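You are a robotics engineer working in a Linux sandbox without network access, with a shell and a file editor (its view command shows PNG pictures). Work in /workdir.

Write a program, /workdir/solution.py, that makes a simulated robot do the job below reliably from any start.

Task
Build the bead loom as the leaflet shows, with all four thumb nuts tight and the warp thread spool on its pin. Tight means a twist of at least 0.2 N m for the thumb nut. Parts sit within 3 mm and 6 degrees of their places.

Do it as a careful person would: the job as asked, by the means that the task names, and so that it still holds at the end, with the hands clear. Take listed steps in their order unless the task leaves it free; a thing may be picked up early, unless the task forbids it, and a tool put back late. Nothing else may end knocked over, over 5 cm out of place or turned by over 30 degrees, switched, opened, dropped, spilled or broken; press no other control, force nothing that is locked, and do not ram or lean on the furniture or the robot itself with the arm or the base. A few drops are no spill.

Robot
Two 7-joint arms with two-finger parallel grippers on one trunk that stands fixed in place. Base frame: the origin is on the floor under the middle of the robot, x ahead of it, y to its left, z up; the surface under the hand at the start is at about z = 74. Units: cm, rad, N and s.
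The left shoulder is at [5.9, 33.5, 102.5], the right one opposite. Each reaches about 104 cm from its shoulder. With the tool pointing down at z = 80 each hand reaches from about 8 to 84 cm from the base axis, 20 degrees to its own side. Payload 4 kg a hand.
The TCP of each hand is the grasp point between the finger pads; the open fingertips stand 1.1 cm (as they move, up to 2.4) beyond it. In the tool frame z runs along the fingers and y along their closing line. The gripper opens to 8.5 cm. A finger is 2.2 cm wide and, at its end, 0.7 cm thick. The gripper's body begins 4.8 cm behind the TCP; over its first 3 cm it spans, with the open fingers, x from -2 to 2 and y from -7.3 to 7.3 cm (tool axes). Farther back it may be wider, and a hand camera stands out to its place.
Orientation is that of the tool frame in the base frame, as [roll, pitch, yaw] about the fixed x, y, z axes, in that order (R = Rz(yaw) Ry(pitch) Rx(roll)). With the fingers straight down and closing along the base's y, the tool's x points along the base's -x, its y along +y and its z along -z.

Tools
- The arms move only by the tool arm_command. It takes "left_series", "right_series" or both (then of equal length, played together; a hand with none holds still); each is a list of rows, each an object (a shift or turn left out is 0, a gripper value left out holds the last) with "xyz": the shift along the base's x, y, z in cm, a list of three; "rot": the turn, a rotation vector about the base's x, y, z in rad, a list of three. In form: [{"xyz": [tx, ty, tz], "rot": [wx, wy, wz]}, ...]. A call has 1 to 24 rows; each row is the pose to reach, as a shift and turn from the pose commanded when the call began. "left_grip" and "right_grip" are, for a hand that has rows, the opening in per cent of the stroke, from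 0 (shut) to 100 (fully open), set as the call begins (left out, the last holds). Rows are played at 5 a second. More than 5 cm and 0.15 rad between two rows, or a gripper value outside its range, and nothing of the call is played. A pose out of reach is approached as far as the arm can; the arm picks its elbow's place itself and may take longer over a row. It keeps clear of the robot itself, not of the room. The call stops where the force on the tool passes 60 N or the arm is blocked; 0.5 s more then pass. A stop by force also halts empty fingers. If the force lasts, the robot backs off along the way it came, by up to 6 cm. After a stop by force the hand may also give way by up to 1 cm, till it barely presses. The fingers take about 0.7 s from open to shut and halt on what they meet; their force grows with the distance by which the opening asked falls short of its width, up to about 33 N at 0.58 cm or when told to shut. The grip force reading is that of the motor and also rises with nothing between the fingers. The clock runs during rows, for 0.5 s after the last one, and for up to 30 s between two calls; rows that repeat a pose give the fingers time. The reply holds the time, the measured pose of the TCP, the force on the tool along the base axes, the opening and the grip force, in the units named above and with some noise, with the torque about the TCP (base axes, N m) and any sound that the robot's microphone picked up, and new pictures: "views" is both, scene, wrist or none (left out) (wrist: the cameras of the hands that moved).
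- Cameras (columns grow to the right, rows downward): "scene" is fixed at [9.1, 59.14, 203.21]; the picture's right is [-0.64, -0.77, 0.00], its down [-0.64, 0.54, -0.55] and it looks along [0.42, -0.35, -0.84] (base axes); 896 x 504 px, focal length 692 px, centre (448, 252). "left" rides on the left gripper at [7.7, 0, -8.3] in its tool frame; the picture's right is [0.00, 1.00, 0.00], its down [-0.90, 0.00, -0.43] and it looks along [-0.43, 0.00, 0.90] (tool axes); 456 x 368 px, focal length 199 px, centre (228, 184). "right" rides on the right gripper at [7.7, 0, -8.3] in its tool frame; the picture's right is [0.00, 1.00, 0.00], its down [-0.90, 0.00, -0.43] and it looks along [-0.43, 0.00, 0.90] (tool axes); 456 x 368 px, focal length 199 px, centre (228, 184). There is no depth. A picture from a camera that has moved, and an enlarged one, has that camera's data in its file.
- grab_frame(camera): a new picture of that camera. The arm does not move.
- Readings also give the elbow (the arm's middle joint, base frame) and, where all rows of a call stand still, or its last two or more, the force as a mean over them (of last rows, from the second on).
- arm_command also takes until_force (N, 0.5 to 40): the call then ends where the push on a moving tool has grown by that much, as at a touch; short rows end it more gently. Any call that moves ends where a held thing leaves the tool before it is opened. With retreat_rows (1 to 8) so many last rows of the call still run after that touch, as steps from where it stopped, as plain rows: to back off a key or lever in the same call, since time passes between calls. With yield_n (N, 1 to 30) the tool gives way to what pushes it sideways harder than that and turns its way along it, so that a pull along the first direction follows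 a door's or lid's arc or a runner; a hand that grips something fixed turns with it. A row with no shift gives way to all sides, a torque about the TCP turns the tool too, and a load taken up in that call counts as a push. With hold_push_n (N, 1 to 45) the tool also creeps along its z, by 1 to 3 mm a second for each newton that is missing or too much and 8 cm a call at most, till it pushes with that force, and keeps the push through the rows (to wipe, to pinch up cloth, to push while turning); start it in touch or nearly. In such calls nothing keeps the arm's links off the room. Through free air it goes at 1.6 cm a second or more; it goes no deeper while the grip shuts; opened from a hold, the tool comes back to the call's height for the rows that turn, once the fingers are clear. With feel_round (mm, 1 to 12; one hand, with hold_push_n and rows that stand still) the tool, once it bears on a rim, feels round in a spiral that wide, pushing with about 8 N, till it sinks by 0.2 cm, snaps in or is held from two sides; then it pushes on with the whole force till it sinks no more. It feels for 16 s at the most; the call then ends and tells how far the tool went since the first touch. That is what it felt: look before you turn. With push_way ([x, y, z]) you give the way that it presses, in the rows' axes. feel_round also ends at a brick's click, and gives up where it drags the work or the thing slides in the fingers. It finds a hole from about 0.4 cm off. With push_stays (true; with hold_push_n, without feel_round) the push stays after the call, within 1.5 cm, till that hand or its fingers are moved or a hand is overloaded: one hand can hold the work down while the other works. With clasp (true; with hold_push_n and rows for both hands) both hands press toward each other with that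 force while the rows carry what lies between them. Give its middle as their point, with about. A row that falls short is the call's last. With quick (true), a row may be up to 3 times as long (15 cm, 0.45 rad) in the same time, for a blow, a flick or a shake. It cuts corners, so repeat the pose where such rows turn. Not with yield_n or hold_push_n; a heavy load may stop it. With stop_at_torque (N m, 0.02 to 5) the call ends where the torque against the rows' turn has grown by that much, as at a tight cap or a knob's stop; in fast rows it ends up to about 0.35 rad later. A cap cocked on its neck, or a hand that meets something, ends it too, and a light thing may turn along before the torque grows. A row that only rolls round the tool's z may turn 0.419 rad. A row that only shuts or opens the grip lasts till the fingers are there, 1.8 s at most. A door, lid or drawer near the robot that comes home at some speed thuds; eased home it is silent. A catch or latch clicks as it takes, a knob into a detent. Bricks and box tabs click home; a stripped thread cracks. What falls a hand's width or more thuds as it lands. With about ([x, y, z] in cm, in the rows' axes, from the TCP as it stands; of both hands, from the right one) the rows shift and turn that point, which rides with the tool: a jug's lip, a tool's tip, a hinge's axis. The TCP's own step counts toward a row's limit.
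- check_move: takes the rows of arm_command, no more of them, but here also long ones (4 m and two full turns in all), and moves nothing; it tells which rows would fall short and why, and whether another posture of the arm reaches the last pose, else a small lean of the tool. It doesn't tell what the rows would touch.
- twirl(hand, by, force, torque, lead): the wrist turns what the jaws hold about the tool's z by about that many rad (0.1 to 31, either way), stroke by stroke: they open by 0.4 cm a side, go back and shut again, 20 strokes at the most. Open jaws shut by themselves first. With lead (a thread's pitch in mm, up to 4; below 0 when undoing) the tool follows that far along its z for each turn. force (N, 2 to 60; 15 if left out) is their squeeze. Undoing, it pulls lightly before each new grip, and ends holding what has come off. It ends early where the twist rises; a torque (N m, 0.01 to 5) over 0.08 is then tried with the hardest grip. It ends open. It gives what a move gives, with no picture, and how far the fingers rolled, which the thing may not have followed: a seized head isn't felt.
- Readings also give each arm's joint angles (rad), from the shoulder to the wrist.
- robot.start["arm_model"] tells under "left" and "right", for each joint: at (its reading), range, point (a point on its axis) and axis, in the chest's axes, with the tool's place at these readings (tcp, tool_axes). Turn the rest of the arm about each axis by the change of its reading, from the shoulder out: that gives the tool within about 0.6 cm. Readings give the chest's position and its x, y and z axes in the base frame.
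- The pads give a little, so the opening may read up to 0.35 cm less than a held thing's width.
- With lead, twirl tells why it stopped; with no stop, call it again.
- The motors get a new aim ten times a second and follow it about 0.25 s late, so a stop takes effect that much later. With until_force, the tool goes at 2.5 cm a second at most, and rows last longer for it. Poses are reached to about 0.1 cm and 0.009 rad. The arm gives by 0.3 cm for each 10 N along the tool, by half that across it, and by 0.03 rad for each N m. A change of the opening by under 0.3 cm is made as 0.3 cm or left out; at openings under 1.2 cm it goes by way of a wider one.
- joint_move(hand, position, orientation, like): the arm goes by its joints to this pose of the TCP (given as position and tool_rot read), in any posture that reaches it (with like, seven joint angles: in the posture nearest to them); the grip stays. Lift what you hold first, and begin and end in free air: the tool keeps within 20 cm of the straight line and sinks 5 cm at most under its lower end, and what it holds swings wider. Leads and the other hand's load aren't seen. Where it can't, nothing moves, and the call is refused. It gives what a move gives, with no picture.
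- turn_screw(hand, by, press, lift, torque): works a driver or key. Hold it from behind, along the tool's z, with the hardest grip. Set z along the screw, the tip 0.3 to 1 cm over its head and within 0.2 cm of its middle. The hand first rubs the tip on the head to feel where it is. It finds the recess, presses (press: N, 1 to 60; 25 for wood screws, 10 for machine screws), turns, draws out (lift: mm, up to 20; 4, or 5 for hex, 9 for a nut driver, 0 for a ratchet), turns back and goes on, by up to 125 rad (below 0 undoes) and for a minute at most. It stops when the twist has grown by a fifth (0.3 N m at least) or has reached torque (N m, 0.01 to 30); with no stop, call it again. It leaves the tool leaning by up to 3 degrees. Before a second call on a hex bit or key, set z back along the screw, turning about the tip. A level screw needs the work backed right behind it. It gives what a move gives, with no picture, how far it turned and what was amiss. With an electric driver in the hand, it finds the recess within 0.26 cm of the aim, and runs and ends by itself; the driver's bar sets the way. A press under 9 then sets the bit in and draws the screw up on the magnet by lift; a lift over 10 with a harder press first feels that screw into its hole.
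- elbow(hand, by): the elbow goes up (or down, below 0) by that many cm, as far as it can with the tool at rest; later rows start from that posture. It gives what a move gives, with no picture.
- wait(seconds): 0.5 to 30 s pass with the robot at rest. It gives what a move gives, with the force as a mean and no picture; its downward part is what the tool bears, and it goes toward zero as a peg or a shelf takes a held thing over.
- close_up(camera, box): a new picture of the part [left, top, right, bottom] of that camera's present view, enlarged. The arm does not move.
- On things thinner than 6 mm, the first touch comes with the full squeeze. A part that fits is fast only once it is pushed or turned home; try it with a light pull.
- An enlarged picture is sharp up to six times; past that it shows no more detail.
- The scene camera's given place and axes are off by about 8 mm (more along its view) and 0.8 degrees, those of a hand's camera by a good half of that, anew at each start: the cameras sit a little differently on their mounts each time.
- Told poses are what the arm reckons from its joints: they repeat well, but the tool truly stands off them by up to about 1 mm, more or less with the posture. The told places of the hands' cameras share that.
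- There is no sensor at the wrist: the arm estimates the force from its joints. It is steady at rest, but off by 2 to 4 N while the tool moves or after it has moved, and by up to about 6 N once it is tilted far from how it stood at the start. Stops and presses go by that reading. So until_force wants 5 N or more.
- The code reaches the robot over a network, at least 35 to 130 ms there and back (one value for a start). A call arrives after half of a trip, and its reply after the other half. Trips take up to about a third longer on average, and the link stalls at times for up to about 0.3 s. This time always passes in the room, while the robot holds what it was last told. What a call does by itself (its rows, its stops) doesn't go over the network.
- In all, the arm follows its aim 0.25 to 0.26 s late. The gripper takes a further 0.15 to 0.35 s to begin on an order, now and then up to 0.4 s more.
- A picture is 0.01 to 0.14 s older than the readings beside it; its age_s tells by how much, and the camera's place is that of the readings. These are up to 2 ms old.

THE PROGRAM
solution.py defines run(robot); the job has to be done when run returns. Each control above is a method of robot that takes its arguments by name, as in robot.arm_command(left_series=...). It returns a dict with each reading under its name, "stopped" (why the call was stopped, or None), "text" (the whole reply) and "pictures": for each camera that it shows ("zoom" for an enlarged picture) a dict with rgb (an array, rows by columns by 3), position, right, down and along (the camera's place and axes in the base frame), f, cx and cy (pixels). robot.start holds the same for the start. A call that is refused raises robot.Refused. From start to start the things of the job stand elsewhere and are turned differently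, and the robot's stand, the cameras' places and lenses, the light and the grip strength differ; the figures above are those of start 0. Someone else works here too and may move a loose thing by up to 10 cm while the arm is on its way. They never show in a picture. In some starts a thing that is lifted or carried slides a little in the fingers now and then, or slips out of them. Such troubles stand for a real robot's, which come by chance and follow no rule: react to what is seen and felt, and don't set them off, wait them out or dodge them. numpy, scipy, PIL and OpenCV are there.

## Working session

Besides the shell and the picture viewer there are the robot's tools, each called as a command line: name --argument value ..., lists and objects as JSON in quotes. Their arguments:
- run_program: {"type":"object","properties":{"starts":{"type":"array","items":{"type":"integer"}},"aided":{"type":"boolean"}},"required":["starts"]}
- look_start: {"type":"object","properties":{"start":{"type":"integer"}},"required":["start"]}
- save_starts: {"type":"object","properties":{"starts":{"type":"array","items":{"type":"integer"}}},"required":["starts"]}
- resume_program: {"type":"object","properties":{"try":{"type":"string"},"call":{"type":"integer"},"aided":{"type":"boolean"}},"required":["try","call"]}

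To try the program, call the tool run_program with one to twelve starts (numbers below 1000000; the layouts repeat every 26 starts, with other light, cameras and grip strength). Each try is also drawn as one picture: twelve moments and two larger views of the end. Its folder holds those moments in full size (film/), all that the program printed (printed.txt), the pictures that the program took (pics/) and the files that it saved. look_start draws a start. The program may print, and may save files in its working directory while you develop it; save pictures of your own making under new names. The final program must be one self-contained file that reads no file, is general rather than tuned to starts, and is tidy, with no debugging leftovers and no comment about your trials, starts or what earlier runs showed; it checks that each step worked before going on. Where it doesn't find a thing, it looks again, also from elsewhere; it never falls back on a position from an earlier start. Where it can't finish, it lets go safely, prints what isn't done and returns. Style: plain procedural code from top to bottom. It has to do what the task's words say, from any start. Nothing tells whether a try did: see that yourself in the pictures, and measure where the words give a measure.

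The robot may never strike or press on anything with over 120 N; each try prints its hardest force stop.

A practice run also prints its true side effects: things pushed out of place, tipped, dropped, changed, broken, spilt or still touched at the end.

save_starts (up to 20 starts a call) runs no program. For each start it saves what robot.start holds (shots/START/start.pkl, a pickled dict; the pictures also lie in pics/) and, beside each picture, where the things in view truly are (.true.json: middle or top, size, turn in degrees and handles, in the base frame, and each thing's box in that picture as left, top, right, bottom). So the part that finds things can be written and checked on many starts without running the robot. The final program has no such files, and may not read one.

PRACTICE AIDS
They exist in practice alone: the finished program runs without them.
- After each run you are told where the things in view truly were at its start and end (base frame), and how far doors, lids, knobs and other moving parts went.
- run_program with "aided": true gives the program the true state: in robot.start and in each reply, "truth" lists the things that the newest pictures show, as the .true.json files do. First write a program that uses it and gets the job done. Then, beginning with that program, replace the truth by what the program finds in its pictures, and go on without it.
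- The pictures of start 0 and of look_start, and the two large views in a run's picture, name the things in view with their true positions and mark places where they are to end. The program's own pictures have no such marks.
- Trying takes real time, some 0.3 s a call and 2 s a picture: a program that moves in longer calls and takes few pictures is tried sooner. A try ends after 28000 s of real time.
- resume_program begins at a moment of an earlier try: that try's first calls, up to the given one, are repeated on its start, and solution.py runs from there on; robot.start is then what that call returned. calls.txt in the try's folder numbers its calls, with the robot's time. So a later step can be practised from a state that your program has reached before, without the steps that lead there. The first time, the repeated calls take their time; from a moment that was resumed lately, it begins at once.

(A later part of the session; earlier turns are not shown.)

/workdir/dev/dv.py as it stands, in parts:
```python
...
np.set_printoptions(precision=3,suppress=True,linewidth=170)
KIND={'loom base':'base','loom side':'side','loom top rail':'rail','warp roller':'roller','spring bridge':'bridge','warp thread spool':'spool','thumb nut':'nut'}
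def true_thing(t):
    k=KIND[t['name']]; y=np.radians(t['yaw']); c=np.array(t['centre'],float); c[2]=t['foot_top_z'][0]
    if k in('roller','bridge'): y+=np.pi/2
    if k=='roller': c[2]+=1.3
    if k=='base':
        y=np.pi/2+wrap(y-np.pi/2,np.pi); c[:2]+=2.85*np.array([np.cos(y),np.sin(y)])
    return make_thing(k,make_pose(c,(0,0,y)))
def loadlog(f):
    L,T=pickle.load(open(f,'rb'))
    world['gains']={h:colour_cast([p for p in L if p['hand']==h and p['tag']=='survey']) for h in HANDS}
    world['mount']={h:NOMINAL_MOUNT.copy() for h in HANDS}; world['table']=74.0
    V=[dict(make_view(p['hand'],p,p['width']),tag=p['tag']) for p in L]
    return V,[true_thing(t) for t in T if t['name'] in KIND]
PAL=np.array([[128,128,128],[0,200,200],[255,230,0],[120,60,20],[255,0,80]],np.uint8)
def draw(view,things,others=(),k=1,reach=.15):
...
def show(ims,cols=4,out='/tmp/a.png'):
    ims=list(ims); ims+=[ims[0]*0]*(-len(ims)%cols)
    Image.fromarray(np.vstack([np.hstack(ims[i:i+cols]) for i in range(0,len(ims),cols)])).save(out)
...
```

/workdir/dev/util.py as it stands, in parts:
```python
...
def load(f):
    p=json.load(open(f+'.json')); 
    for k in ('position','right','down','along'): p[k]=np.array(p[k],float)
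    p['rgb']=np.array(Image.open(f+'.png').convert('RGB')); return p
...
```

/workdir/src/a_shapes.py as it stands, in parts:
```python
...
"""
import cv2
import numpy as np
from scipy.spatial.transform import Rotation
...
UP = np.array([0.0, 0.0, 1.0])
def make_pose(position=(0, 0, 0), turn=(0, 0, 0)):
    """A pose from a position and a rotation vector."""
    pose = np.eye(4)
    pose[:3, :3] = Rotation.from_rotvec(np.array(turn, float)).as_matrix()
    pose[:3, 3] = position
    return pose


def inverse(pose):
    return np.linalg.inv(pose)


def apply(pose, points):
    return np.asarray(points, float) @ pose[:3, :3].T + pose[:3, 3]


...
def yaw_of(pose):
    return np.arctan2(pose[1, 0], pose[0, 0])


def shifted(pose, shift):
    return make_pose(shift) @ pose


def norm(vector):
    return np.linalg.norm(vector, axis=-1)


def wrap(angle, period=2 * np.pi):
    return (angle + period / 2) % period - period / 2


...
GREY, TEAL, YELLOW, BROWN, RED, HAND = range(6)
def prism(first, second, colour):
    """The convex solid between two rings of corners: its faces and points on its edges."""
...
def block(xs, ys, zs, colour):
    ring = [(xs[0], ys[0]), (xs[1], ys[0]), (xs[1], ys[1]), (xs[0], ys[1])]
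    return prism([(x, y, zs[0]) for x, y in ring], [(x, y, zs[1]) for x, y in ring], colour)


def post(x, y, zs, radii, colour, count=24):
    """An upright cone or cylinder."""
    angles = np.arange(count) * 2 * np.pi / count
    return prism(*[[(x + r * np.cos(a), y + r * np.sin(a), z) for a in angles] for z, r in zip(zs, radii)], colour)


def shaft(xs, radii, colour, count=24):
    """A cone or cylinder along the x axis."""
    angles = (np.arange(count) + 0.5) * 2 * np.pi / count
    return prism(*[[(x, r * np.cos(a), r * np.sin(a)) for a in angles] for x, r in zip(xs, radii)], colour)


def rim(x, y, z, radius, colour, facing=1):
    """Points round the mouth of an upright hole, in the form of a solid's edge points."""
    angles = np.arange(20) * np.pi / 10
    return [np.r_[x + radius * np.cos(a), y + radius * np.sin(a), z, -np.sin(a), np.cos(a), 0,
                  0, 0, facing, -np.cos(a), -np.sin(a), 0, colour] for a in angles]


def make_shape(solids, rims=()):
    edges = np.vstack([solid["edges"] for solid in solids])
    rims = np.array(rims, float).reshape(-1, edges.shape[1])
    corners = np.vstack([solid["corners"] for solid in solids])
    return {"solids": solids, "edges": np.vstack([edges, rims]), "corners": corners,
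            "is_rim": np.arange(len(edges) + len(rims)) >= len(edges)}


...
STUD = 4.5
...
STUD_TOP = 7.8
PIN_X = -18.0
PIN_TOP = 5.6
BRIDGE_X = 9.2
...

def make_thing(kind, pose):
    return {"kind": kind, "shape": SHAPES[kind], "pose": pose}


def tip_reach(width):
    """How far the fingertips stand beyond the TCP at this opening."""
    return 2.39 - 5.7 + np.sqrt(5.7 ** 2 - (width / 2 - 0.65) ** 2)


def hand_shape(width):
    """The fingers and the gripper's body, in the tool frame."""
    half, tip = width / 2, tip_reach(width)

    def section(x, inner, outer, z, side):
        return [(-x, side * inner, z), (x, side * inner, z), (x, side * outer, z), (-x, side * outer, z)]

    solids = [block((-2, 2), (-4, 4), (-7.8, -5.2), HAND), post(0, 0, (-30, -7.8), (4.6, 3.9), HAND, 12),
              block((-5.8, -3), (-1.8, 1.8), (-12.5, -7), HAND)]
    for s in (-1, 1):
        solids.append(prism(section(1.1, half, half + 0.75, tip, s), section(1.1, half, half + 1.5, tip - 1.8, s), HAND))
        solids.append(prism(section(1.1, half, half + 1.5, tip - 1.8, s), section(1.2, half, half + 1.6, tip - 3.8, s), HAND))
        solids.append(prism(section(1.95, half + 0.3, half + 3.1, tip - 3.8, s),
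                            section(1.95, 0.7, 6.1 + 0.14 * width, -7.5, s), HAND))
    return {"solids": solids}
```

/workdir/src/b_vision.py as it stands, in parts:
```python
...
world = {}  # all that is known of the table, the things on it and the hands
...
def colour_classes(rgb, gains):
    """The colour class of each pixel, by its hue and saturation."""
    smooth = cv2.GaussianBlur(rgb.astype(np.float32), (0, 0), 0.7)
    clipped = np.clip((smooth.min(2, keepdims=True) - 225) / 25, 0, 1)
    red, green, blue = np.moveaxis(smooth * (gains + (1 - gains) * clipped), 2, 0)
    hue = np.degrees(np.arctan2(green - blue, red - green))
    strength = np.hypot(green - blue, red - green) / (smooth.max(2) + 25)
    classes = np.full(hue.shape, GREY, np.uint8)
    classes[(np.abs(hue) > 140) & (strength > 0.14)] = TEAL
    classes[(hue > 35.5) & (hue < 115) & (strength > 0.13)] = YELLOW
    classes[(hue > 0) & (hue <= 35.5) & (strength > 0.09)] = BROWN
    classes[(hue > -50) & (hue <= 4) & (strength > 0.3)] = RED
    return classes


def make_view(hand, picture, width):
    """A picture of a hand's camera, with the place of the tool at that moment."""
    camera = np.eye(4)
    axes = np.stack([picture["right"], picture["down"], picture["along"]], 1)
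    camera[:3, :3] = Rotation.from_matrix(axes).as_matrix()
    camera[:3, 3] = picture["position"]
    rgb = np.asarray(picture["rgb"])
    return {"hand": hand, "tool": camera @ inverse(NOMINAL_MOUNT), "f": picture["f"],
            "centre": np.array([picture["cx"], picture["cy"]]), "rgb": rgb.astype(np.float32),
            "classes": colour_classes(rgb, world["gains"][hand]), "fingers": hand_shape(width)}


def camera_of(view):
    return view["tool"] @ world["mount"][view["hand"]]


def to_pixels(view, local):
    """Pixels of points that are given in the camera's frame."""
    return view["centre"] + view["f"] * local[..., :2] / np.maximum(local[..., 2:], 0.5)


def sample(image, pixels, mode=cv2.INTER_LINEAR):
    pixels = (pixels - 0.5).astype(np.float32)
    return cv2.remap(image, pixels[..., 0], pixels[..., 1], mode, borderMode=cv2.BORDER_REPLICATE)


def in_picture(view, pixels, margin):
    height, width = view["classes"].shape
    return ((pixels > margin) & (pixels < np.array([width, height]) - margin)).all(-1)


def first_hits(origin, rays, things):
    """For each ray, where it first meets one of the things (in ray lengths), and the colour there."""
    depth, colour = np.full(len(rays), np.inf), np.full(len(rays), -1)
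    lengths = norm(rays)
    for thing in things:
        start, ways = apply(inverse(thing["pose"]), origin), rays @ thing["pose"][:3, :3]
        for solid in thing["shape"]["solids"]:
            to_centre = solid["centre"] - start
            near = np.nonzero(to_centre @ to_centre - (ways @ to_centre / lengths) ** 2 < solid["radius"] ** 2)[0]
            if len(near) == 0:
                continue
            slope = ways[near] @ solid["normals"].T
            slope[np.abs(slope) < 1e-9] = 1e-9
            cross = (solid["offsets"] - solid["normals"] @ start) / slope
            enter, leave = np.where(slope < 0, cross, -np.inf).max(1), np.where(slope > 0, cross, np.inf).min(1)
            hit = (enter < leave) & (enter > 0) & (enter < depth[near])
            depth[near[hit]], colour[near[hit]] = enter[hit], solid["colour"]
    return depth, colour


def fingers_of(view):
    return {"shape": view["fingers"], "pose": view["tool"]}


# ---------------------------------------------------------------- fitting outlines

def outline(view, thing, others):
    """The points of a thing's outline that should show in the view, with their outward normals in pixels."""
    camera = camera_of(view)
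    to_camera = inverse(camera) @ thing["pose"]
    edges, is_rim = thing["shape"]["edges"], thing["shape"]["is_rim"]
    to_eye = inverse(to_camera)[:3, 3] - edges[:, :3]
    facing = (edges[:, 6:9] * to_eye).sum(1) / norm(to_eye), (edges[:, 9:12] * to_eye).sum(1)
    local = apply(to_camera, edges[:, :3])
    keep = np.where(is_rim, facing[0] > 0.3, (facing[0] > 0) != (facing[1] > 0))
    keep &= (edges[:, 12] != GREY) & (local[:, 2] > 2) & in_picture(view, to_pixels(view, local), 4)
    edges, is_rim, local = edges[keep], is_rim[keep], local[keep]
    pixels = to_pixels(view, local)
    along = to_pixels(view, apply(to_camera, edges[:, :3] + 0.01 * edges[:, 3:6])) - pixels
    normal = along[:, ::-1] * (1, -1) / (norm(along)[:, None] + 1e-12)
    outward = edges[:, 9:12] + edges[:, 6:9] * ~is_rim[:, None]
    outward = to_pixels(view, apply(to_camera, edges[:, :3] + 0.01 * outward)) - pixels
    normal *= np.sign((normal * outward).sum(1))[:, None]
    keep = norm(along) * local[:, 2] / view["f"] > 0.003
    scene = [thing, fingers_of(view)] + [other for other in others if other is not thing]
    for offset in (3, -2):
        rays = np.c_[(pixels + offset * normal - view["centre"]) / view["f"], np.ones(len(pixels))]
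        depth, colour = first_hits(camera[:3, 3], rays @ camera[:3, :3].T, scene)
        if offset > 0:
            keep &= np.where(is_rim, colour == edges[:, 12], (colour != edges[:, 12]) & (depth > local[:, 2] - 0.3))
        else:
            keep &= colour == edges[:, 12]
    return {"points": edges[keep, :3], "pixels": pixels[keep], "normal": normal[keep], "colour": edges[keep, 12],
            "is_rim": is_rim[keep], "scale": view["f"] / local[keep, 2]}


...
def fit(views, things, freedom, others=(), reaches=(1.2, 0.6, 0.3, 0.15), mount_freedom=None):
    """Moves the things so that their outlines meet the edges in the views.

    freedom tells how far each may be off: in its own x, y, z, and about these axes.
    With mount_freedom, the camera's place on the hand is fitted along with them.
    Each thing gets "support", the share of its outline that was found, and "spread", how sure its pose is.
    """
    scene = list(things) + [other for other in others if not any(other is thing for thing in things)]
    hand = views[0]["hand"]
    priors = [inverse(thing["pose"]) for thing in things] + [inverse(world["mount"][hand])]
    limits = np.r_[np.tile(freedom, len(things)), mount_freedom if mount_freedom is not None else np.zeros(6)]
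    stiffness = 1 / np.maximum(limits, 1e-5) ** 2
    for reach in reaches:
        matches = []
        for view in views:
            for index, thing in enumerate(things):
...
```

```bash
cd /workdir && python3 - <<'E'
s=open('src/a_shapes.py').read()
a=s.index("PIN_TOP = "); b=s.index("def make_thing")
s=s[:a]+'''PIN_TOP = 6.0
BRIDGE_X = 9.2
ROLLER_X = 12.5
STUDS = [(x, y) for y in (-STUD, STUD) for x in (-STUD, STUD)]

# A part's frame: x runs along it, the origin is amid its underside (on the axis of a roller).
SHAPES = {
    "base": make_shape(
        [block((-21.1, 15.4), (-6.6, 6.6), (0.35, 1.75), BROWN),
         post(PIN_X, 0, (1.75, 5.5), (0.6, 0.6), YELLOW), post(PIN_X, 0, (5.5, PIN_TOP), (0.6, 0.42), YELLOW)]
        + [post(x, y, (1.75, STUD_TOP), (0.3, 0.3), GREY, 12) for x, y in STUDS]),
    "side": make_shape(
        [block((-14.5, 14.5), (-0.8, 0.8), (0, 2.75), YELLOW), block((-8.4, 8.4), (-0.8, 0.8), (2.75, 4), YELLOW)]
        + [block((s * a, s * b), (-0.8, 0.8), (2.75, z), YELLOW)
           for s in (-1, 1) for a, b, z in ((10.0, 12.0, 4), (12.0, 13.0, 3.12), (13.0, 14.5, 4))],
        [point for x in (-STUD, STUD) for point in rim(x, 0, 4, 0.35, YELLOW) + rim(x, 0, 0, 0.35, YELLOW, -1)]),
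    "rail": make_shape(
        [block((-14.5, 14.5), (-0.8, 0.8), (0, 1.2), TEAL)],
        [point for x in (-STUD, STUD) for point in rim(x, 0, 1.2, 0.35, TEAL) + rim(x, 0, 0, 0.35, TEAL, -1)]),
    "roller": make_shape(
        [shaft((-3.5, 3.5), (1.2, 1.2), YELLOW), shaft((-5.6, 5.6), (0.4, 0.4), GREY, 8)]
        + [shaft((s * 5.6, s * 6.9), (1.28, 1.28), TEAL) for s in (-1, 1)]),
    "bridge": make_shape(
        [block((-5.3, 5.3), (-0.7, 0.7), (0.05, 1.1), BROWN), block((-3.5, 3.5), (-0.7, 0.7), (1.1, 2.8), BROWN),
         block((-3.2, 3.2), (-0.3, 0.3), (2.8, 3.4), GREY)]),
    "nut": make_shape(
        [post(0, 0, (0, 0.5), (0.85, 0.85), YELLOW), post(0, 0, (0.5, 1.5), (1.27, 1.27), YELLOW),
         post(0, 0, (1.5, 1.6), (1.27, 1.2), YELLOW)]),
    "spool": make_shape(
        [post(0, 0, (0, 0.5), (1.85, 1.7), YELLOW), post(0, 0, (0.5, 4.3), (1.58, 1.58), RED),
         post(0, 0, (4.3, 5.1), (1.04, 1.04), YELLOW)]),
}


'''+s[b:]
open('src/a_shapes.py','w').write(s)
E
python3 dev/t6.py | grep -v "'side'\|'rail'"
cat > dev/t7.py <<'E'
exec(open('/workdir/dev/dv.py').read())
ims=[]
for s in (3,13,25):
    V,T=loadlog(f'runs/009_start{s}/log.pkl')
    ims+=[v['rgb'].astype(np.uint8) for v in V if v['tag']=='survey'][2:7]
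show(ims,5)
E
python3 dev/t7.py
```

```text
('base', 'x-21.1 y6.6') 270 [-0.06 -0.07] med -0.09
('base', 'x-21.1 z0.3') 1545 [-0.03  0.01] med -0.03
('base', 'x-21.1 z1.8') 1930 [-0.   -0.03] med -0.02
('base', 'x15.4 y6.6') 275 [-0.09 -0.05] med -0.09
('base', 'x15.4 z0.3') 977 [-0.05 -0.02] med -0.04
('base', 'x15.4 z1.8') 2150 [ 0.02 -0.04] med 0.00
('base', 'y6.6 z0.3') 5840 [-0.03  0.05] med -0.04
('base', 'y6.6 z1.8') 14247 [-0.01 -0.03] med -0.02
('bridge', 'x3.5 y0.7') 625 [ 0.03 -0.04] med -0.01
('bridge', 'x3.5 z2.8') 128 [ 0.06 -0.05] med 0.04
('bridge', 'x5.3 y0.7') 644 [-0.03 -0.04] med -0.06
('bridge', 'x5.3 z0.1') 592 [-0.    0.05] med -0.02
('bridge', 'x5.3 z1.1') 482 [-0. -0.] med -0.01
('bridge', 'y0.7 z0.1') 3251 [-0.02  0.03] med -0.03
('bridge', 'y0.7 z1.1') 3687 [ 0.04 -0.07] med 0.03
('bridge', 'y0.7 z2.8') 1835 [-0.01 -0.08] med -0.01
('nut', 'along', 2, 0) 251 [ 0.24 -0.  ] med 0.28
('nut', 'along', 2, 1) 1795 [-0.02 -0.  ] med -0.01
('nut', 'along', 2, 2) 225 [-0. -0.] med -0.01
('nut', 'ring r0.8 z0.0', 2, 0) 2885 [0.19 0.26] med 0.06
('nut', 'ring r1.2 z1.6', 2, 0) 830 [ 0.01 -0.01] med -0.00
('nut', 'ring r1.3 z0.5', 2, 0) 3985 [-0.05 -0.01] med -0.05
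('nut', 'ring r1.3 z1.5', 2, 0) 9729 [0.   0.01] med 0.00
('pin', 'along', 2, 2) 194 [0. 0.] med -0.00
('pin', 'along', 2, 3) 399 [ 0.01 -0.  ] med 0.00
('pin', 'along', 2, 4) 309 [0.02 0.  ] med 0.02
('pin', 'along', 2, 5) 300 [ 0.01 -0.  ] med 0.00
('pin', 'along', 2, 6) 149 [0.05 0.02] med 0.06
('pin', 'ring r0.4 z6.0', 2, 0) 352 [ 0.11 -0.09] med 0.06
('pin', 'ring r0.6 z1.8', 2, 0) 681 [-0.04  0.04] med -0.07
('pin', 'ring r0.6 z5.5', 2, 0) 1290 [0.04 0.1 ] med 0.06
('railrim', 'ring r0.3 z1.2', 1, 0) 4178 [-0.02 -0.01] med 0.02
('railrim', 'ring r0.4 z1.2', 1, 0) 221 [-0.02 -0.01] med 0.02
('roller', 'along', 1) 1607 [ 0.05 -0.  ] med 0.04
('roller', 'along', 2) 4495 [0. 0.] med -0.00
('roller', 'ring x3.5', 2) 1906 [-0.03 -0.02] med -0.03
('roller', 'ring x5.6', 1) 1857 [-0.06  0.02] med -0.05
('roller', 'ring x6.9', 1) 2183 [-0.06 -0.03] med -0.05
('siderim', 'ring r0.3 z4.0', 2, 0) 2288 [-0.01 -0.02] med 0.01
('siderim', 'ring r0.4 z4.0', 2, 0) 124 [-0.   -0.04] med 0.01
('spool', 'along', 2, 4) 100 [-0.03 -0.  ] med -0.04
('spool', 'along', 2, 5) 201 [-0.01 -0.  ] med -0.01
('spool', 'along', 4, 1) 446 [-0.03  0.  ] med -0.04
('spool', 'along', 4, 2) 573 [ 0.01 -0.  ] med 0.01
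('spool', 'along', 4, 3) 409 [0.03 0.  ] med 0.02
('spool', 'along', 4, 4) 404 [ 0.02 -0.  ] med 0.02
('spool', 'ring r1.0 z4.3', 2, 0) 478 [-0.05  0.33] med -0.16
('spool', 'ring r1.0 z5.1', 2, 0) 742 [ 0.03 -0.17] med -0.04
('spool', 'ring r1.6 z0.5', 4, 0) 871 [-0.05  0.28] med -0.16
('spool', 'ring r1.6 z4.3', 4, 0) 381 [-0.01 -0.23] med -0.07
('spool', 'ring r1.8 z0.0', 2, 0) 2105 [0.01 0.05] med -0.00
scale,k1,bias [ 0.001 -0.001 -0.17 ]
```

View /tmp/a.png

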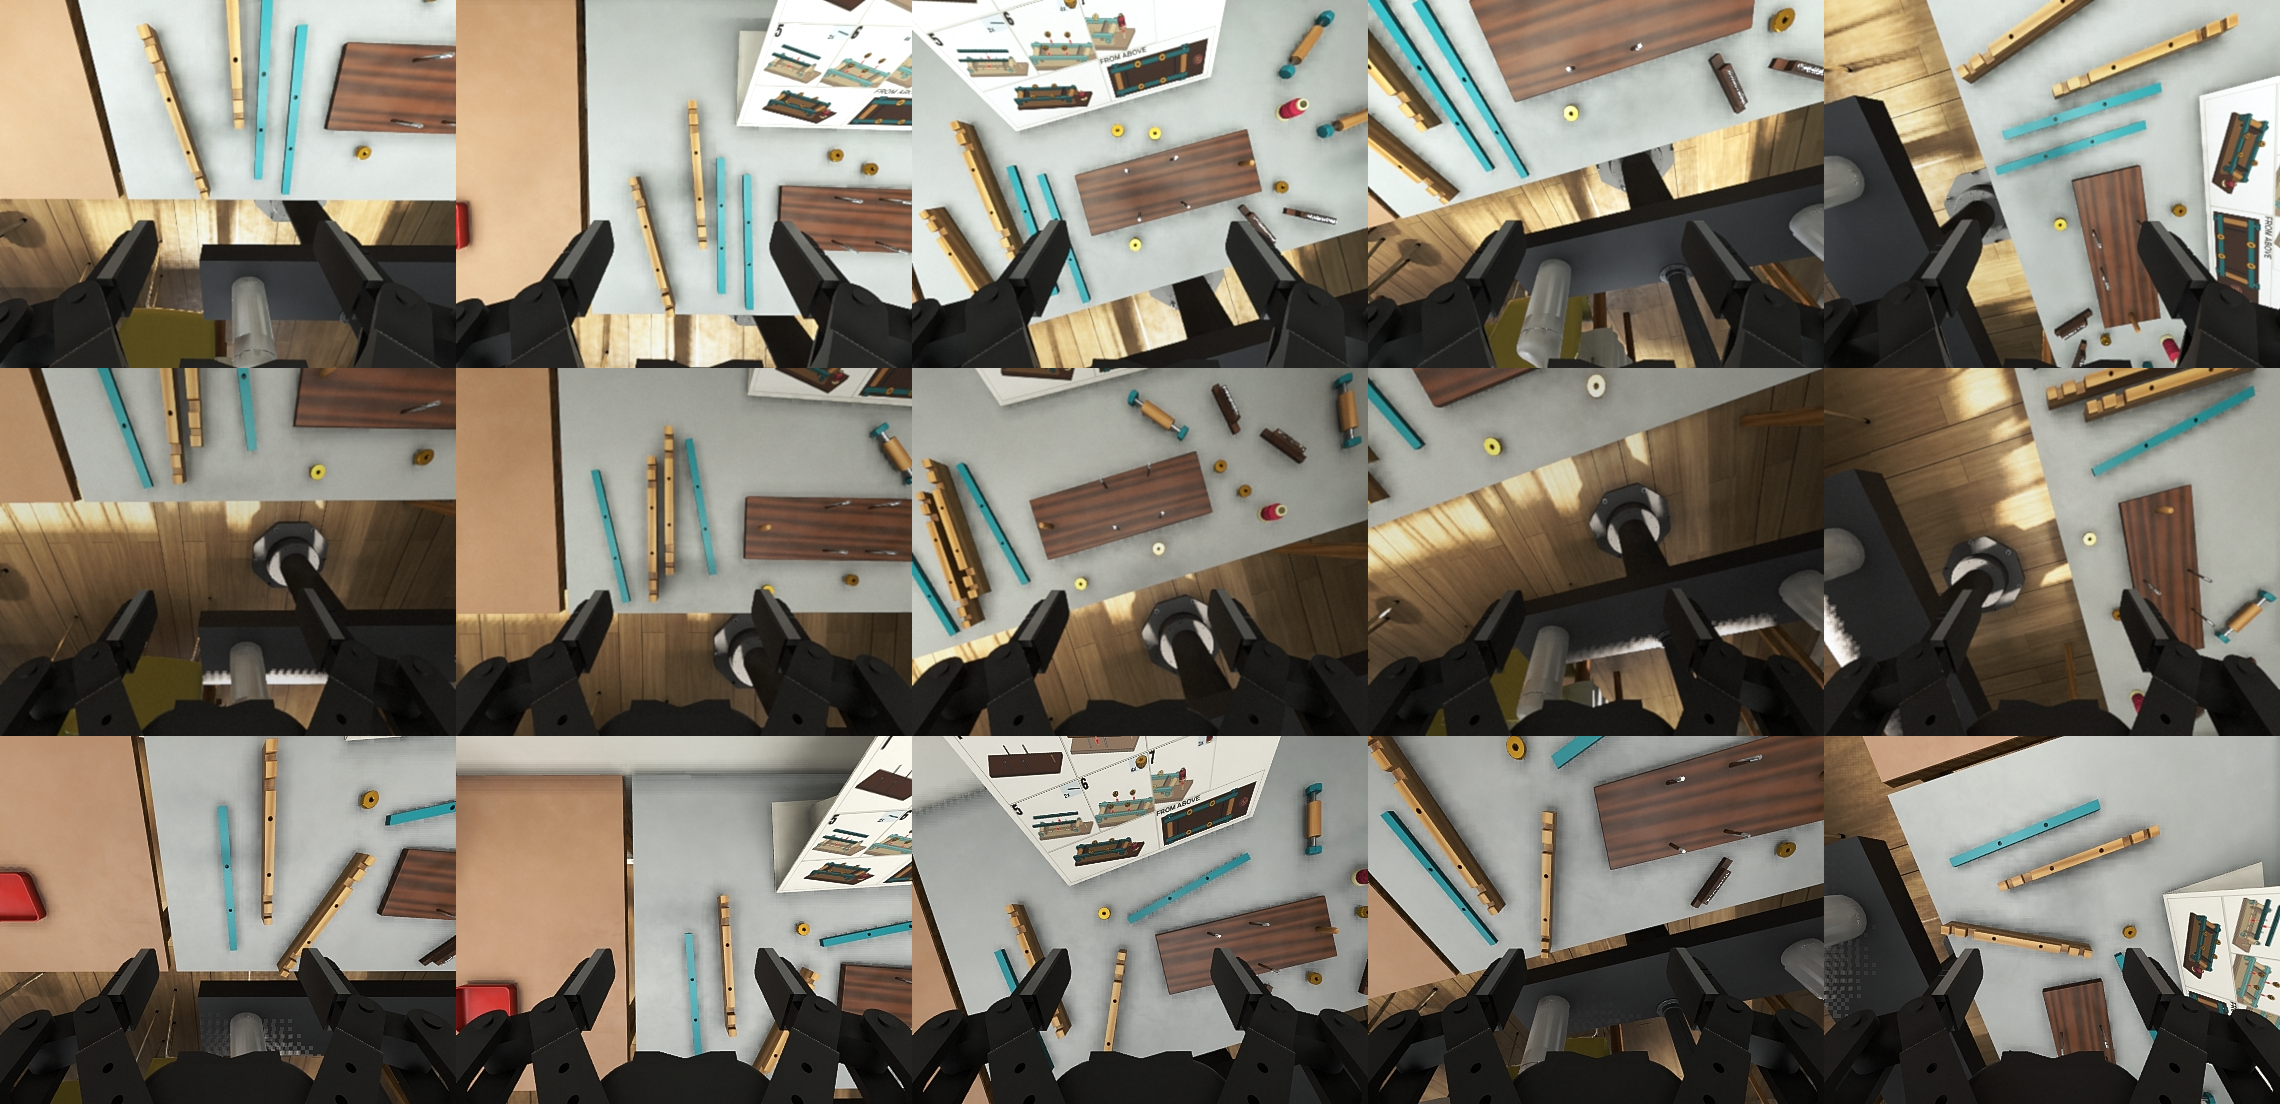

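```bash
cd /workdir && python3 - <<'E'
s=open('src/a_shapes.py').read()
s=s.replace('''[post(0, 0, (0, 0.5), (0.85, 0.85), YELLOW), post(0, 0, (0.5, 1.5), (1.27, 1.27), YELLOW),''','''[post(0, 0, (0, 0.55), (0.85, 0.85), YELLOW), post(0, 0, (0.55, 1.5), (1.27, 1.27), YELLOW),''')
s=s.replace('''[post(0, 0, (0, 0.5), (1.85, 1.7), YELLOW), post(0, 0, (0.5, 4.3), (1.58, 1.58), RED),
         post(0, 0, (4.3, 5.1), (1.04, 1.04), YELLOW)]),''','''[post(0, 0, (0, 0.75), (1.85, 1.55), YELLOW), post(0, 0, (0.75, 4.1), (1.56, 1.6), RED),
         post(0, 0, (4.1, 4.6), (1.6, 1.05), RED), post(0, 0, (4.6, 5.0), (1.04, 1.04), YELLOW)]),''')
s=s.replace('''    corners = np.vstack([solid["corners"] for solid in solids])
    return {"solids": solids, "edges": np.vstack([edges, rims]), "corners": corners,
            "is_rim": np.arange(len(edges) + len(rims)) >= len(edges)}''','''    corners = np.vstack([solid["corners"] for solid in solids])
    centre = (corners.min(0) + corners.max(0)) / 2
    return {"solids": solids, "edges": np.vstack([edges, rims]), "corners": corners, "centre": centre,
            "radius": norm(corners - centre).max(), "is_rim": np.arange(len(edges) + len(rims)) >= len(edges)}''')
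a=s.index("def make_thing")
s=s[:a]+'''def make_thing(kind, pose):
    return {"kind": kind, "shape": SHAPES[kind], "pose": pose}


def centre_of(thing):
    return apply(thing["pose"], thing["shape"]["centre"])


def without(things, *left_out):
    return [thing for thing in things if not any(thing is other for other in left_out)]


def tip_reach(width):
    """How far the fingertips stand beyond the TCP at this opening."""
    return 2.39 - 5.7 + np.sqrt(5.7 ** 2 - (width / 2 - 0.65) ** 2)


@lru_cache(maxsize=None)
def hand_shape(width):
    """The fingers, the gripper's body, its camera and the wrist, in the tool frame."""
    half, tip = width / 2, tip_reach(width)

    def section(x, inner, outer, z, side):
        return [(-x, side * inner, z), (x, side * inner, z), (x, side * outer, z), (-x, side * outer, z)]

    solids = [block((-2, 2), (-4, 4), (-7.8, -5.2), HAND), post(0, 0, (-30, -7.8), (4.6, 3.9), HAND, 12),
              block((-5.8, -3), (-1.8, 1.8), (-12.5, -7), HAND), block((6, 10.5), (-1.8, 1.8), (-12, -7.2), HAND)]
    for s in (-1, 1):
        solids += [prism(section(0.7, half, half + 0.75, tip, s), section(1.1, half, half + 0.8, tip - 0.5, s), HAND),
                   prism(section(1.1, half, half + 0.8, tip - 0.5, s), section(1.1, half, half + 1.5, tip - 1.8, s), HAND),
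                   prism(section(1.1, half, half + 1.5, tip - 1.8, s), section(1.2, half, half + 1.6, tip - 3.8, s), HAND),
                   prism(section(1.95, half + 0.3, half + 3.1, tip - 3.8, s),
                         section(1.95, 0.7, 6.1 + 0.14 * width, -7.5, s), HAND)]
    return make_shape(solids)


def hand_at(tool, width):
    return {"kind": "hand", "shape": hand_shape(round(float(width), 1)), "pose": tool}


'''
s=s.replace("import cv2\n","from functools import lru_cache\n\nimport cv2\n")
open('src/a_shapes.py','w').write(s)

s=open('src/b_vision.py').read()
s=s.replace('''    classes = np.full(hue.shape, GREY, np.uint8)
''','''    light = smooth.mean(2)
    classes = np.where(light < 0.4 * np.percentile(light, 85), HAND, GREY).astype(np.uint8)
''')
s=s.replace('''"fingers": hand_shape(width)}''','''"width": width}''')
s=s.replace('''def fingers_of(view):
    return {"shape": view["fingers"], "pose": view["tool"]}
''','''def fingers_of(view):
    """The hand as it shows in its own camera's view."""
    hand = hand_at(view["tool"], view["width"])
    return dict(hand, shape=dict(hand["shape"], solids=hand["shape"]["solids"][:1] + hand["shape"]["solids"][4:]))
''')
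a=s.index("def first_hits"); b=s.index("def fingers_of")
s=s[:a]+'''def first_hits(origin, rays, things):
    """For each ray, where it first meets one of the things (in ray lengths), and the colour there."""
    depth, colour = np.full(len(rays), np.inf), np.full(len(rays), -1)
    lengths = norm(rays)
    for thing in things:
        start, ways = apply(inverse(thing["pose"]), origin), rays @ thing["pose"][:3, :3]

        def passing(ball):
            to_centre = ball["centre"] - start
            return np.nonzero(to_centre @ to_centre - (ways @ to_centre / lengths) ** 2 < ball["radius"] ** 2)[0]

        for solid in thing["shape"]["solids"] if len(passing(thing["shape"])) else ():
            near = passing(solid)
            if len(near) == 0:
                continue
            slope = ways[near] @ solid["normals"].T
            slope[np.abs(slope) < 1e-9] = 1e-9
            cross = (solid["offsets"] - solid["normals"] @ start) / slope
            enter, leave = np.where(slope < 0, cross, -np.inf).max(1), np.where(slope > 0, cross, np.inf).min(1)
            hit = (enter < leave) & (enter > 0) & (enter < depth[near])
            depth[near[hit]], colour[near[hit]] = enter[hit], solid["colour"]
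    return depth, colour


'''+s[b:]
s=s.replace("[other for other in others if other is not thing]","without(others, thing)")
s=s.replace("[other for other in others if not any(other is thing for thing in things)]","without(others, *things)")
open('src/b_vision.py','w').write(s)
E
cat > src/c_find.py <<'E'
# ---------------------------------------------------------------- finding things

CELL = 0.25
GRID = np.stack(np.meshgrid(np.arange(15, 115, CELL), np.arange(-75, 80, CELL), indexing="ij"), -1)
SLICE = 0.9  # things are sought by their cross-section this high over the table
ON_TABLE = (2, 2, 0.03, 0.002, 0.002, 0.3)
COUNTS = {"base": 1, "side": 2, "rail": 2, "roller": 2, "bridge": 2, "spool": 1, "nut": 4}


def resting(kind, turn=(0, 0, 0)):
    """The pose of a part that lies on the table, turned like this, with its middle over the origin."""
    pose = make_pose(turn=turn)
    corners = apply(pose, SHAPES[kind]["corners"])
    lowest = 0 if kind == "base" else corners[:, 2].min()
    return shifted(pose, np.r_[-apply(pose, SHAPES[kind]["centre"])[:2], world["table"] - lowest])


def covered(view, things):
    """The pixels of the view that these things take up."""
    mask = np.zeros(view["classes"].shape, np.uint8)
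    for thing in things:
        to_camera = inverse(camera_of(view)) @ thing["pose"]
        for solid in thing["shape"]["solids"]:
            local = apply(to_camera, solid["corners"])
            if local[:, 2].max() > 1:
                cv2.fillConvexPoly(mask, cv2.convexHull(to_pixels(view, local).astype(np.int32)), 1)
    return cv2.dilate(mask, np.ones((5, 5)))


def colour_shares(views, known, height=SLICE):
    """For each colour, a map of the table: the share of the views that show it there. Known things are left out."""
    points = np.dstack([GRID, np.full(GRID.shape[:2], world["table"] + height)])
    sums = np.zeros((HAND, *GRID.shape[:2]), np.float32)
    for view in views:
        local = apply(inverse(camera_of(view)), points)
        pixels = to_pixels(view, local)
        classes = np.where(covered(view, known + [fingers_of(view)]), HAND, view["classes"]).astype(np.uint8)
        classes = sample(classes, pixels, cv2.INTER_NEAREST)
        weight = (in_picture(view, pixels, 1) & (local[..., 2] > 2)) * (40 / norm(local)) ** 3
        for colour in range(HAND):
            sums[colour] += weight * (classes == colour)
    return sums / (sums.sum(0) + 0.03)


def likely_poses(shares, kind, rest, count):
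    """The poses at which the part's cross-section best suits the colour maps."""
    shape = SHAPES[kind]
    half = int((shape["radius"] + 2) / CELL)
    flat = np.stack(np.meshgrid(*[np.arange(-half, half + 1) * CELL] * 2, indexing="ij"), -1)
    points = np.dstack([flat, np.full(flat.shape[:2], world["table"] + SLICE)])
    is_round = kind in ("nut", "spool") and abs(rest[2, 2]) > 0.9
    yaws = [0.0] if is_round else np.linspace(0, np.pi, int(3 * shape["radius"]) + 6, endpoint=False)
    scores = []
    for yaw in yaws:
        local = apply(inverse(make_pose(turn=yaw * UP) @ rest), points)
        section = np.full(flat.shape[:2], GREY)
        for solid in shape["solids"]:
            section[(local @ solid["normals"].T <= solid["offsets"]).all(-1)] = solid["colour"]
        gaps = cv2.distanceTransform((section == GREY).astype(np.uint8), cv2.DIST_L2, 3) * CELL
        ring = (gaps > 0.6) & (gaps < 1.7)
        colours = [colour for colour in np.unique(section) if colour != GREY]
        scores.append(np.mean([cv2.filter2D(shares[c], -1, (section == c) / (section == c).sum() - ring / ring.sum())
                               for c in colours], 0))
    best, turns = np.max(scores, 0), np.argmax(scores, 0)
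    peaks = np.argwhere((best == cv2.dilate(best, np.ones((7, 7)))) & (best > 0.12))
    peaks = sorted(map(tuple, peaks), key=lambda peak: -best[peak])[:count]
    return [make_pose((*GRID[peak], 0), yaws[turns[peak]] * UP) @ rest for peak in peaks]


def colour_match(views, thing, others):
    """The share of the thing's visible parts that show their proper colour, or None if it is out of sight."""
    solids = [solid for solid in thing["shape"]["solids"] if solid["colour"] != GREY]
    points = apply(thing["pose"], np.vstack([0.7 * solid["edges"][::3, :3] + 0.3 * solid["centre"] for solid in solids]))
    tally = np.zeros((HAND + 1, 2))
    for view in views:
        camera = camera_of(view)
        local = apply(inverse(camera), points)
        pixels, rays = to_pixels(view, local), points - camera[:3, 3]
        depth, colour = first_hits(camera[:3, 3], rays, [thing])
        screen = first_hits(camera[:3, 3], rays, without(others, thing) + [fingers_of(view)])[0]
        seen = in_picture(view, pixels, 2) & (local[:, 2] > 2) & (depth < screen) & (colour > GREY)
        agrees = sample(view["classes"], pixels[None], cv2.INTER_NEAREST)[0] == colour
        np.add.at(tally, colour[seen], np.c_[agrees, np.ones(len(seen))][seen])
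    tally = tally[tally[:, 1] > 8]
    return (tally[:, 0] / tally[:, 1]).mean() if len(tally) else None


def best_views(views, thing, count=4):
    """The views that show the thing from nearest by and most of it."""
    def worth(view):
        local = apply(inverse(camera_of(view)) @ thing["pose"], thing["shape"]["edges"][::20, :3])
        return np.mean((in_picture(view, to_pixels(view, local), 4) & (local[:, 2] > 2)) / norm(local))

    return sorted(views, key=worth, reverse=True)[:count]


def confirm(views, thing, others, freedom=ON_TABLE, reaches=(1.2, 0.6, 0.3, 0.15)):
    """Fits one thing to the views. Gives how well it is borne out, from 0 to 1."""
    views = best_views(views, thing)
    fit(views, [thing], freedom, others, reaches)
    thing["score"] = thing["support"] * (colour_match(views, thing, others) or 0) ** 0.5
    return thing["score"]


def find_base(views):
    """The base, the right way round: the pin is nearer to one end."""
    poses = likely_poses(colour_shares(views, [], 1.5), "base", resting("base"), 3)
    guesses = [make_thing("base", pose) for pose in poses]
    if not guesses:
        return None
    base = max(guesses, key=lambda guess: confirm(views, guess, [], reaches=(2.0, 1.2, 0.6)))
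    turned = make_thing("base", base["pose"] @ make_pose(2 * SHAPES["base"]["centre"] * (1, 0, 0), np.pi * UP))
    return max(base, turned, key=lambda guess: colour_match(views, guess, []) or 0) if base["score"] > 0.2 else None


def find_parts(views, kind, count, known):
    """Up to count parts of this kind that stand on the table and aren't known yet."""
    poses = likely_poses(colour_shares(views, known), kind, resting(kind), count + 4)
    guesses, found = [make_thing(kind, pose) for pose in poses], []
    while guesses and len(found) < count:
        for guess in guesses:
            if guess.get("score", 1) > 0.15:
                confirm(views, guess, known + found, reaches=(0.4, 0.2) if found else (1.2, 0.6, 0.3, 0.15))
        best = max(guesses, key=lambda guess: guess["score"])
        if best["score"] < 0.4:
            break
        found.append(best)
        guesses = [guess for guess in guesses if gap(guess, best) > -0.2]
    return found


def gap(first, second, limit=3.0):
    """The distance between two things (below 0 where they overlap), or limit if it is more."""
    if norm(centre_of(first) - centre_of(second)) > first["shape"]["radius"] + second["shape"]["radius"] + limit:
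        return limit
    least = limit
    for one, other in ((first, second), (second, first)):
        points = np.vstack([one["shape"]["edges"][:, :3], [solid["centre"] for solid in one["shape"]["solids"]]])
        points = apply(inverse(other["pose"]) @ one["pose"], points)
        points = points[norm(points - other["shape"]["centre"]) < other["shape"]["radius"] + limit]
        for solid in other["shape"]["solids"] if len(points) else ():
            near = points[norm(points - solid["centre"]) < solid["radius"] + least]
            if len(near):
                least = min(least, (near @ solid["normals"].T - solid["offsets"]).max(1).min())
    return least


E
python3 - <<'E'
s=open('/workdir/dev/dv.py').read()
s=s.replace("""        y=np.pi/2+wrap(y-np.pi/2,np.pi); c[:2]""","""        c[:2]""")
s=s.replace("[255,0,80]]","[255,0,80],[0,0,0]]")
open('/workdir/dev/dv.py','w').write(s)
import json,glob
for i in range(26):
    T=json.load(open(sorted(glob.glob(f'/workdir/shots/{i}/**/*scene.true.json',recursive=True))[0]))
    T=T if isinstance(T,list) else T.get('things',T)
    print(i,[(t['centre'],t['yaw']) for t in T if t['name']=='loom base'],end='; ')
E
```

```text
0 [([65.6, 1.3, 77.9], -85.0)]; 1 [([62.8, 9.9, 77.9], -93.0)]; 2 [([66.7, 5.7, 77.9], -90.0)]; 3 [([56.2, 2.5, 77.9], -92.0)]; 4 [([69.0, 9.1, 77.9], -94.0)]; 5 [([65.5, 8.5, 77.9], -86.0)]; 6 [([70.3, 7.7, 77.9], -89.0)]; 7 [([66.2, 2.3, 77.9], 96.0)]; 8 [([72.6, -1.7, 77.9], -78.0)]; 9 [([53.8, 3.1, 77.9], -90.0)]; 10 [([68.4, 7.3, 77.9], -86.0)]; 11 [([59.1, -2.8, 77.9], -88.0)]; 12 [([66.7, 0.7, 77.9], -90.0)]; 13 [([68.1, 8.6, 77.9], 89.0)]; 14 [([63.8, 11.8, 77.9], -86.0)]; 15 [([63.5, -0.3, 77.9], -103.0)]; 16 [([59.2, -0.1, 77.9], 92.0)]; 17 [([67.6, 11.7, 77.9], -80.0)]; 18 [([62.5, 1.3, 77.9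], -89.0)]; 19 [([57.4, -0.9, 77.9], -86.0)]; 20 [([59.6, 12.7, 77.9], -88.0)]; 21 [([73.2, 5.8, 77.9], 98.0)]; 22 [([76.3, 2.9, 77.9], 84.0)]; 23 [([66.7, 10.7, 77.9], -90.0)]; 24 [([56.7, 10.7, 77.9], -90.0)]; 25 [([45.9, -12.3, 77.9], -94.0)]; 
```

```bash
cd /workdir && sed -i 's/        c\[:2\]+=2.85/        y+=np.pi; c[:2]+=2.85/' dev/dv.py && cat >> src/c_find.py <<'E'
def calibrate(views, things, reaches):
    """Fits the things and each camera's place on its hand together."""
    for hand in HANDS:
        own = [view for view in views if view["hand"] == hand]
        if own:
            fit(own, things, ON_TABLE, reaches=reaches, mount_freedom=(0.6, 0.6, 0.6, 0.012, 0.012, 0.012))


E
cat > dev/t8.py <<'E'
exec(open('/workdir/dev/dv.py').read())
def cmp(t,T):
    b=min([u for u in T if u['kind']==t['kind']],key=lambda u:norm(centre_of(u)-centre_of(t)))
    return '%s %.2f(%.1f%s)'%(t['kind'],t.get('score',0),norm(centre_of(b)-centre_of(t)),'' if t['kind'] in('nut','spool') else ',%.0f'%np.degrees(wrap(yaw_of(t['pose'])-yaw_of(b['pose']),2*np.pi if t['kind']=='base' else np.pi)))
for f in sorted(glob.glob('runs/00[79]_start*/log.pkl')):
    V,T=loadlog(f); t0=time.time()
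    vs=[v for v in V if v['tag']=='survey']
    base=find_base(vs); print(f,cmp(base,T),'%.1f'%(time.time()-t0))
    calibrate(vs,[base],(2,1.2,.6,.3)); known=[base]; print('  ',cmp(base,T),'%.1f'%(time.time()-t0))
    for k,n in list(COUNTS.items())[1:]:
        known+=find_parts(vs,k,n,known)
    print('  ',len(known),' '.join(cmp(t,T) for t in known),'%.1f'%(time.time()-t0),flush=True)
E
python3 dev/t8.py
```

```text
runs/007_start22/log.pkl base 0.00(0.2,0) 3.4
   base 0.00(0.4,0) 3.6
   14 base 0.00(0.4,0) side 0.86(0.1,0) side 0.84(0.2,-0) rail 1.00(0.0,-1) rail 0.99(0.1,-0) roller 0.93(0.3,-0) roller 0.91(0.3,-0) bridge 0.86(0.4,0) bridge 0.65(0.2,0) spool 0.51(0.1) nut 0.64(42.0) nut 0.57(45.9) nut 0.65(45.1) nut 0.53(0.2) 16.2
runs/007_start4/log.pkl base 0.42(0.6,0) 3.1
   base 0.42(0.2,-0) 3.4
   13 base 0.42(0.2,-0) side 0.91(0.1,-1) rail 0.99(0.2,-0) rail 0.96(0.2,-1) roller 0.98(0.2,0) roller 0.97(0.2,0) bridge 0.77(0.2,0) bridge 0.75(0.2,0) spool 0.68(0.3) nut 0.86(0.1) nut 0.81(0.2) nut 0.80(0.2) nut 0.66(24.5) 15.8
runs/007_start9/log.pkl base 0.55(0.3,-0) 3.3
   base 0.55(0.0,-0) 3.6
   13 base 0.55(0.0,-0) side 0.89(0.1,0) rail 0.99(0.2,-0) rail 0.97(0.1,0) roller 0.96(0.1,-0) roller 0.96(0.1,0) bridge 0.87(0.2,0) bridge 0.65(0.1,0) spool 0.64(0.1) nut 0.90(0.1) nut 0.88(0.1) nut 0.59(0.1) nut 0.57(28.0) 16.5
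runs/009_start12/log.pkl base 0.50(0.4,0) 3.3
   base 0.50(0.1,0) 3.7
   14 base 0.50(0.1,0) side 0.92(0.1,-0) side 0.83(0.2,-0) rail 0.99(0.1,-0) rail 0.96(0.2,-0) roller 0.98(0.1,0) roller 0.94(0.1,0) bridge 0.70(0.2,-0) bridge 0.66(0.1,0) spool 0.57(0.1) nut 0.84(0.2) nut 0.56(0.1) nut 0.43(0.1) nut 0.43(0.1) 15.9
runs/009_start13/log.pkl base 0.00(0.1,0) 3.2
   base 0.00(0.2,-0) 3.5
   13 base 0.00(0.2,-0) side 0.80(0.3,-0) side 0.82(0.2,-0) rail 0.99(0.2,-0) rail 0.99(0.3,0) roller 0.94(0.1,0) roller 0.83(0.2,0) bridge 0.77(0.1,-0) bridge 0.69(0.1,0) spool 0.53(0.1) nut 0.86(0.1) nut 0.86(0.2) nut 0.74(0.1) 14.8
runs/009_start25/log.pkl base 0.54(0.1,-1) 2.1
   base 0.54(0.1,0) 2.4
   14 base 0.54(0.1,0) side 0.86(0.0,0) side 0.84(0.1,-0) rail 0.98(0.0,0) rail 0.96(0.1,0) roller 0.97(0.1,0) roller 0.96(0.2,0) bridge 0.80(0.1,0) bridge 0.76(0.1,1) spool 0.68(0.1) nut 0.88(0.1) nut 0.88(0.0) nut 0.85(0.1) nut 0.84(0.1) 10.5
runs/009_start3/log.pkl base 0.58(0.2,0) 3.3
   base 0.58(0.1,0) 3.7
   13 base 0.58(0.1,0) side 0.90(0.1,-1) side 0.82(0.2,-0) rail 1.00(0.1,-0) rail 0.99(0.2,-0) roller 0.98(0.1,0) roller 0.97(0.1,0) bridge 0.79(0.1,0) spool 0.53(0.0) nut 0.88(0.0) nut 0.86(45.0) nut 0.86(0.0) nut 0.85(0.1) 13.2
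runs/009_start6/log.pkl base 0.46(0.4,-2) 2.2
   base 0.46(0.1,0) 2.5
   14 base 0.46(0.1,0) side 0.87(0.1,-0) side 0.85(0.1,0) rail 0.98(0.2,0) rail 0.98(0.2,-0) roller 0.95(0.1,0) roller 0.84(0.1,0) bridge 0.85(0.2,-0) bridge 0.80(0.3,0) spool 0.70(0.1) nut 0.88(0.2) nut 0.82(0.2) nut 0.81(0.1) nut 0.69(28.9) 11.1
runs/009_start8/log.pkl base 0.53(0.3,0) 2.4
   base 0.53(0.2,-0) 2.7
   13 base 0.53(0.2,-0) side 0.93(0.1,-1) side 0.85(0.1,0) rail 0.98(0.1,-1) rail 0.95(0.1,-0) roller 0.96(0.1,0) roller 0.88(0.1,0) bridge 0.94(0.1,-0) bridge 0.89(0.1,-0) spool 0.55(0.0) nut 0.75(0.1) nut 0.44(0.1) nut 0.43(64.9) 11.9
```

```bash
cd /workdir && cat > dev/t9.py <<'E'
exec(open('/workdir/dev/dv.py').read())
ims=[]
for f in ['007_start22','007_start4','009_start13','009_start3','009_start6','009_start8']:
    V,T=loadlog(f'runs/{f}/log.pkl'); t0=time.time()
    vs=[v for v in V if v['tag']=='survey']
    base=find_base(vs)
    calibrate(vs,[base],(2,1.2,.6,.3)); known=[base]
    sh=colour_shares(vs,[])
    im=np.einsum('cij,ck->ijk',sh,PAL[:5].astype(float)).astype(np.uint8).copy()
    for k,n in list(COUNTS.items())[1:]:
        known+=find_parts(vs,k,n,known)
    for L,c,r in((T,(0,0,255),9),(known,(0,255,0),6)):
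        for t in L:
            p=((centre_of(t)[:2]-GRID[0,0])/CELL).astype(int); cv2.circle(im,(int(p[1]),int(p[0])),r,c,1)
    ims.append(im[::-1,::-1]); print(f,len(T),len(known))
show(ims,3)
E
python3 dev/t9.py
```

```text
007_start22 14 14
007_start4 14 13
009_start13 14 13
009_start3 14 13
009_start6 14 14
009_start8 14 13
```

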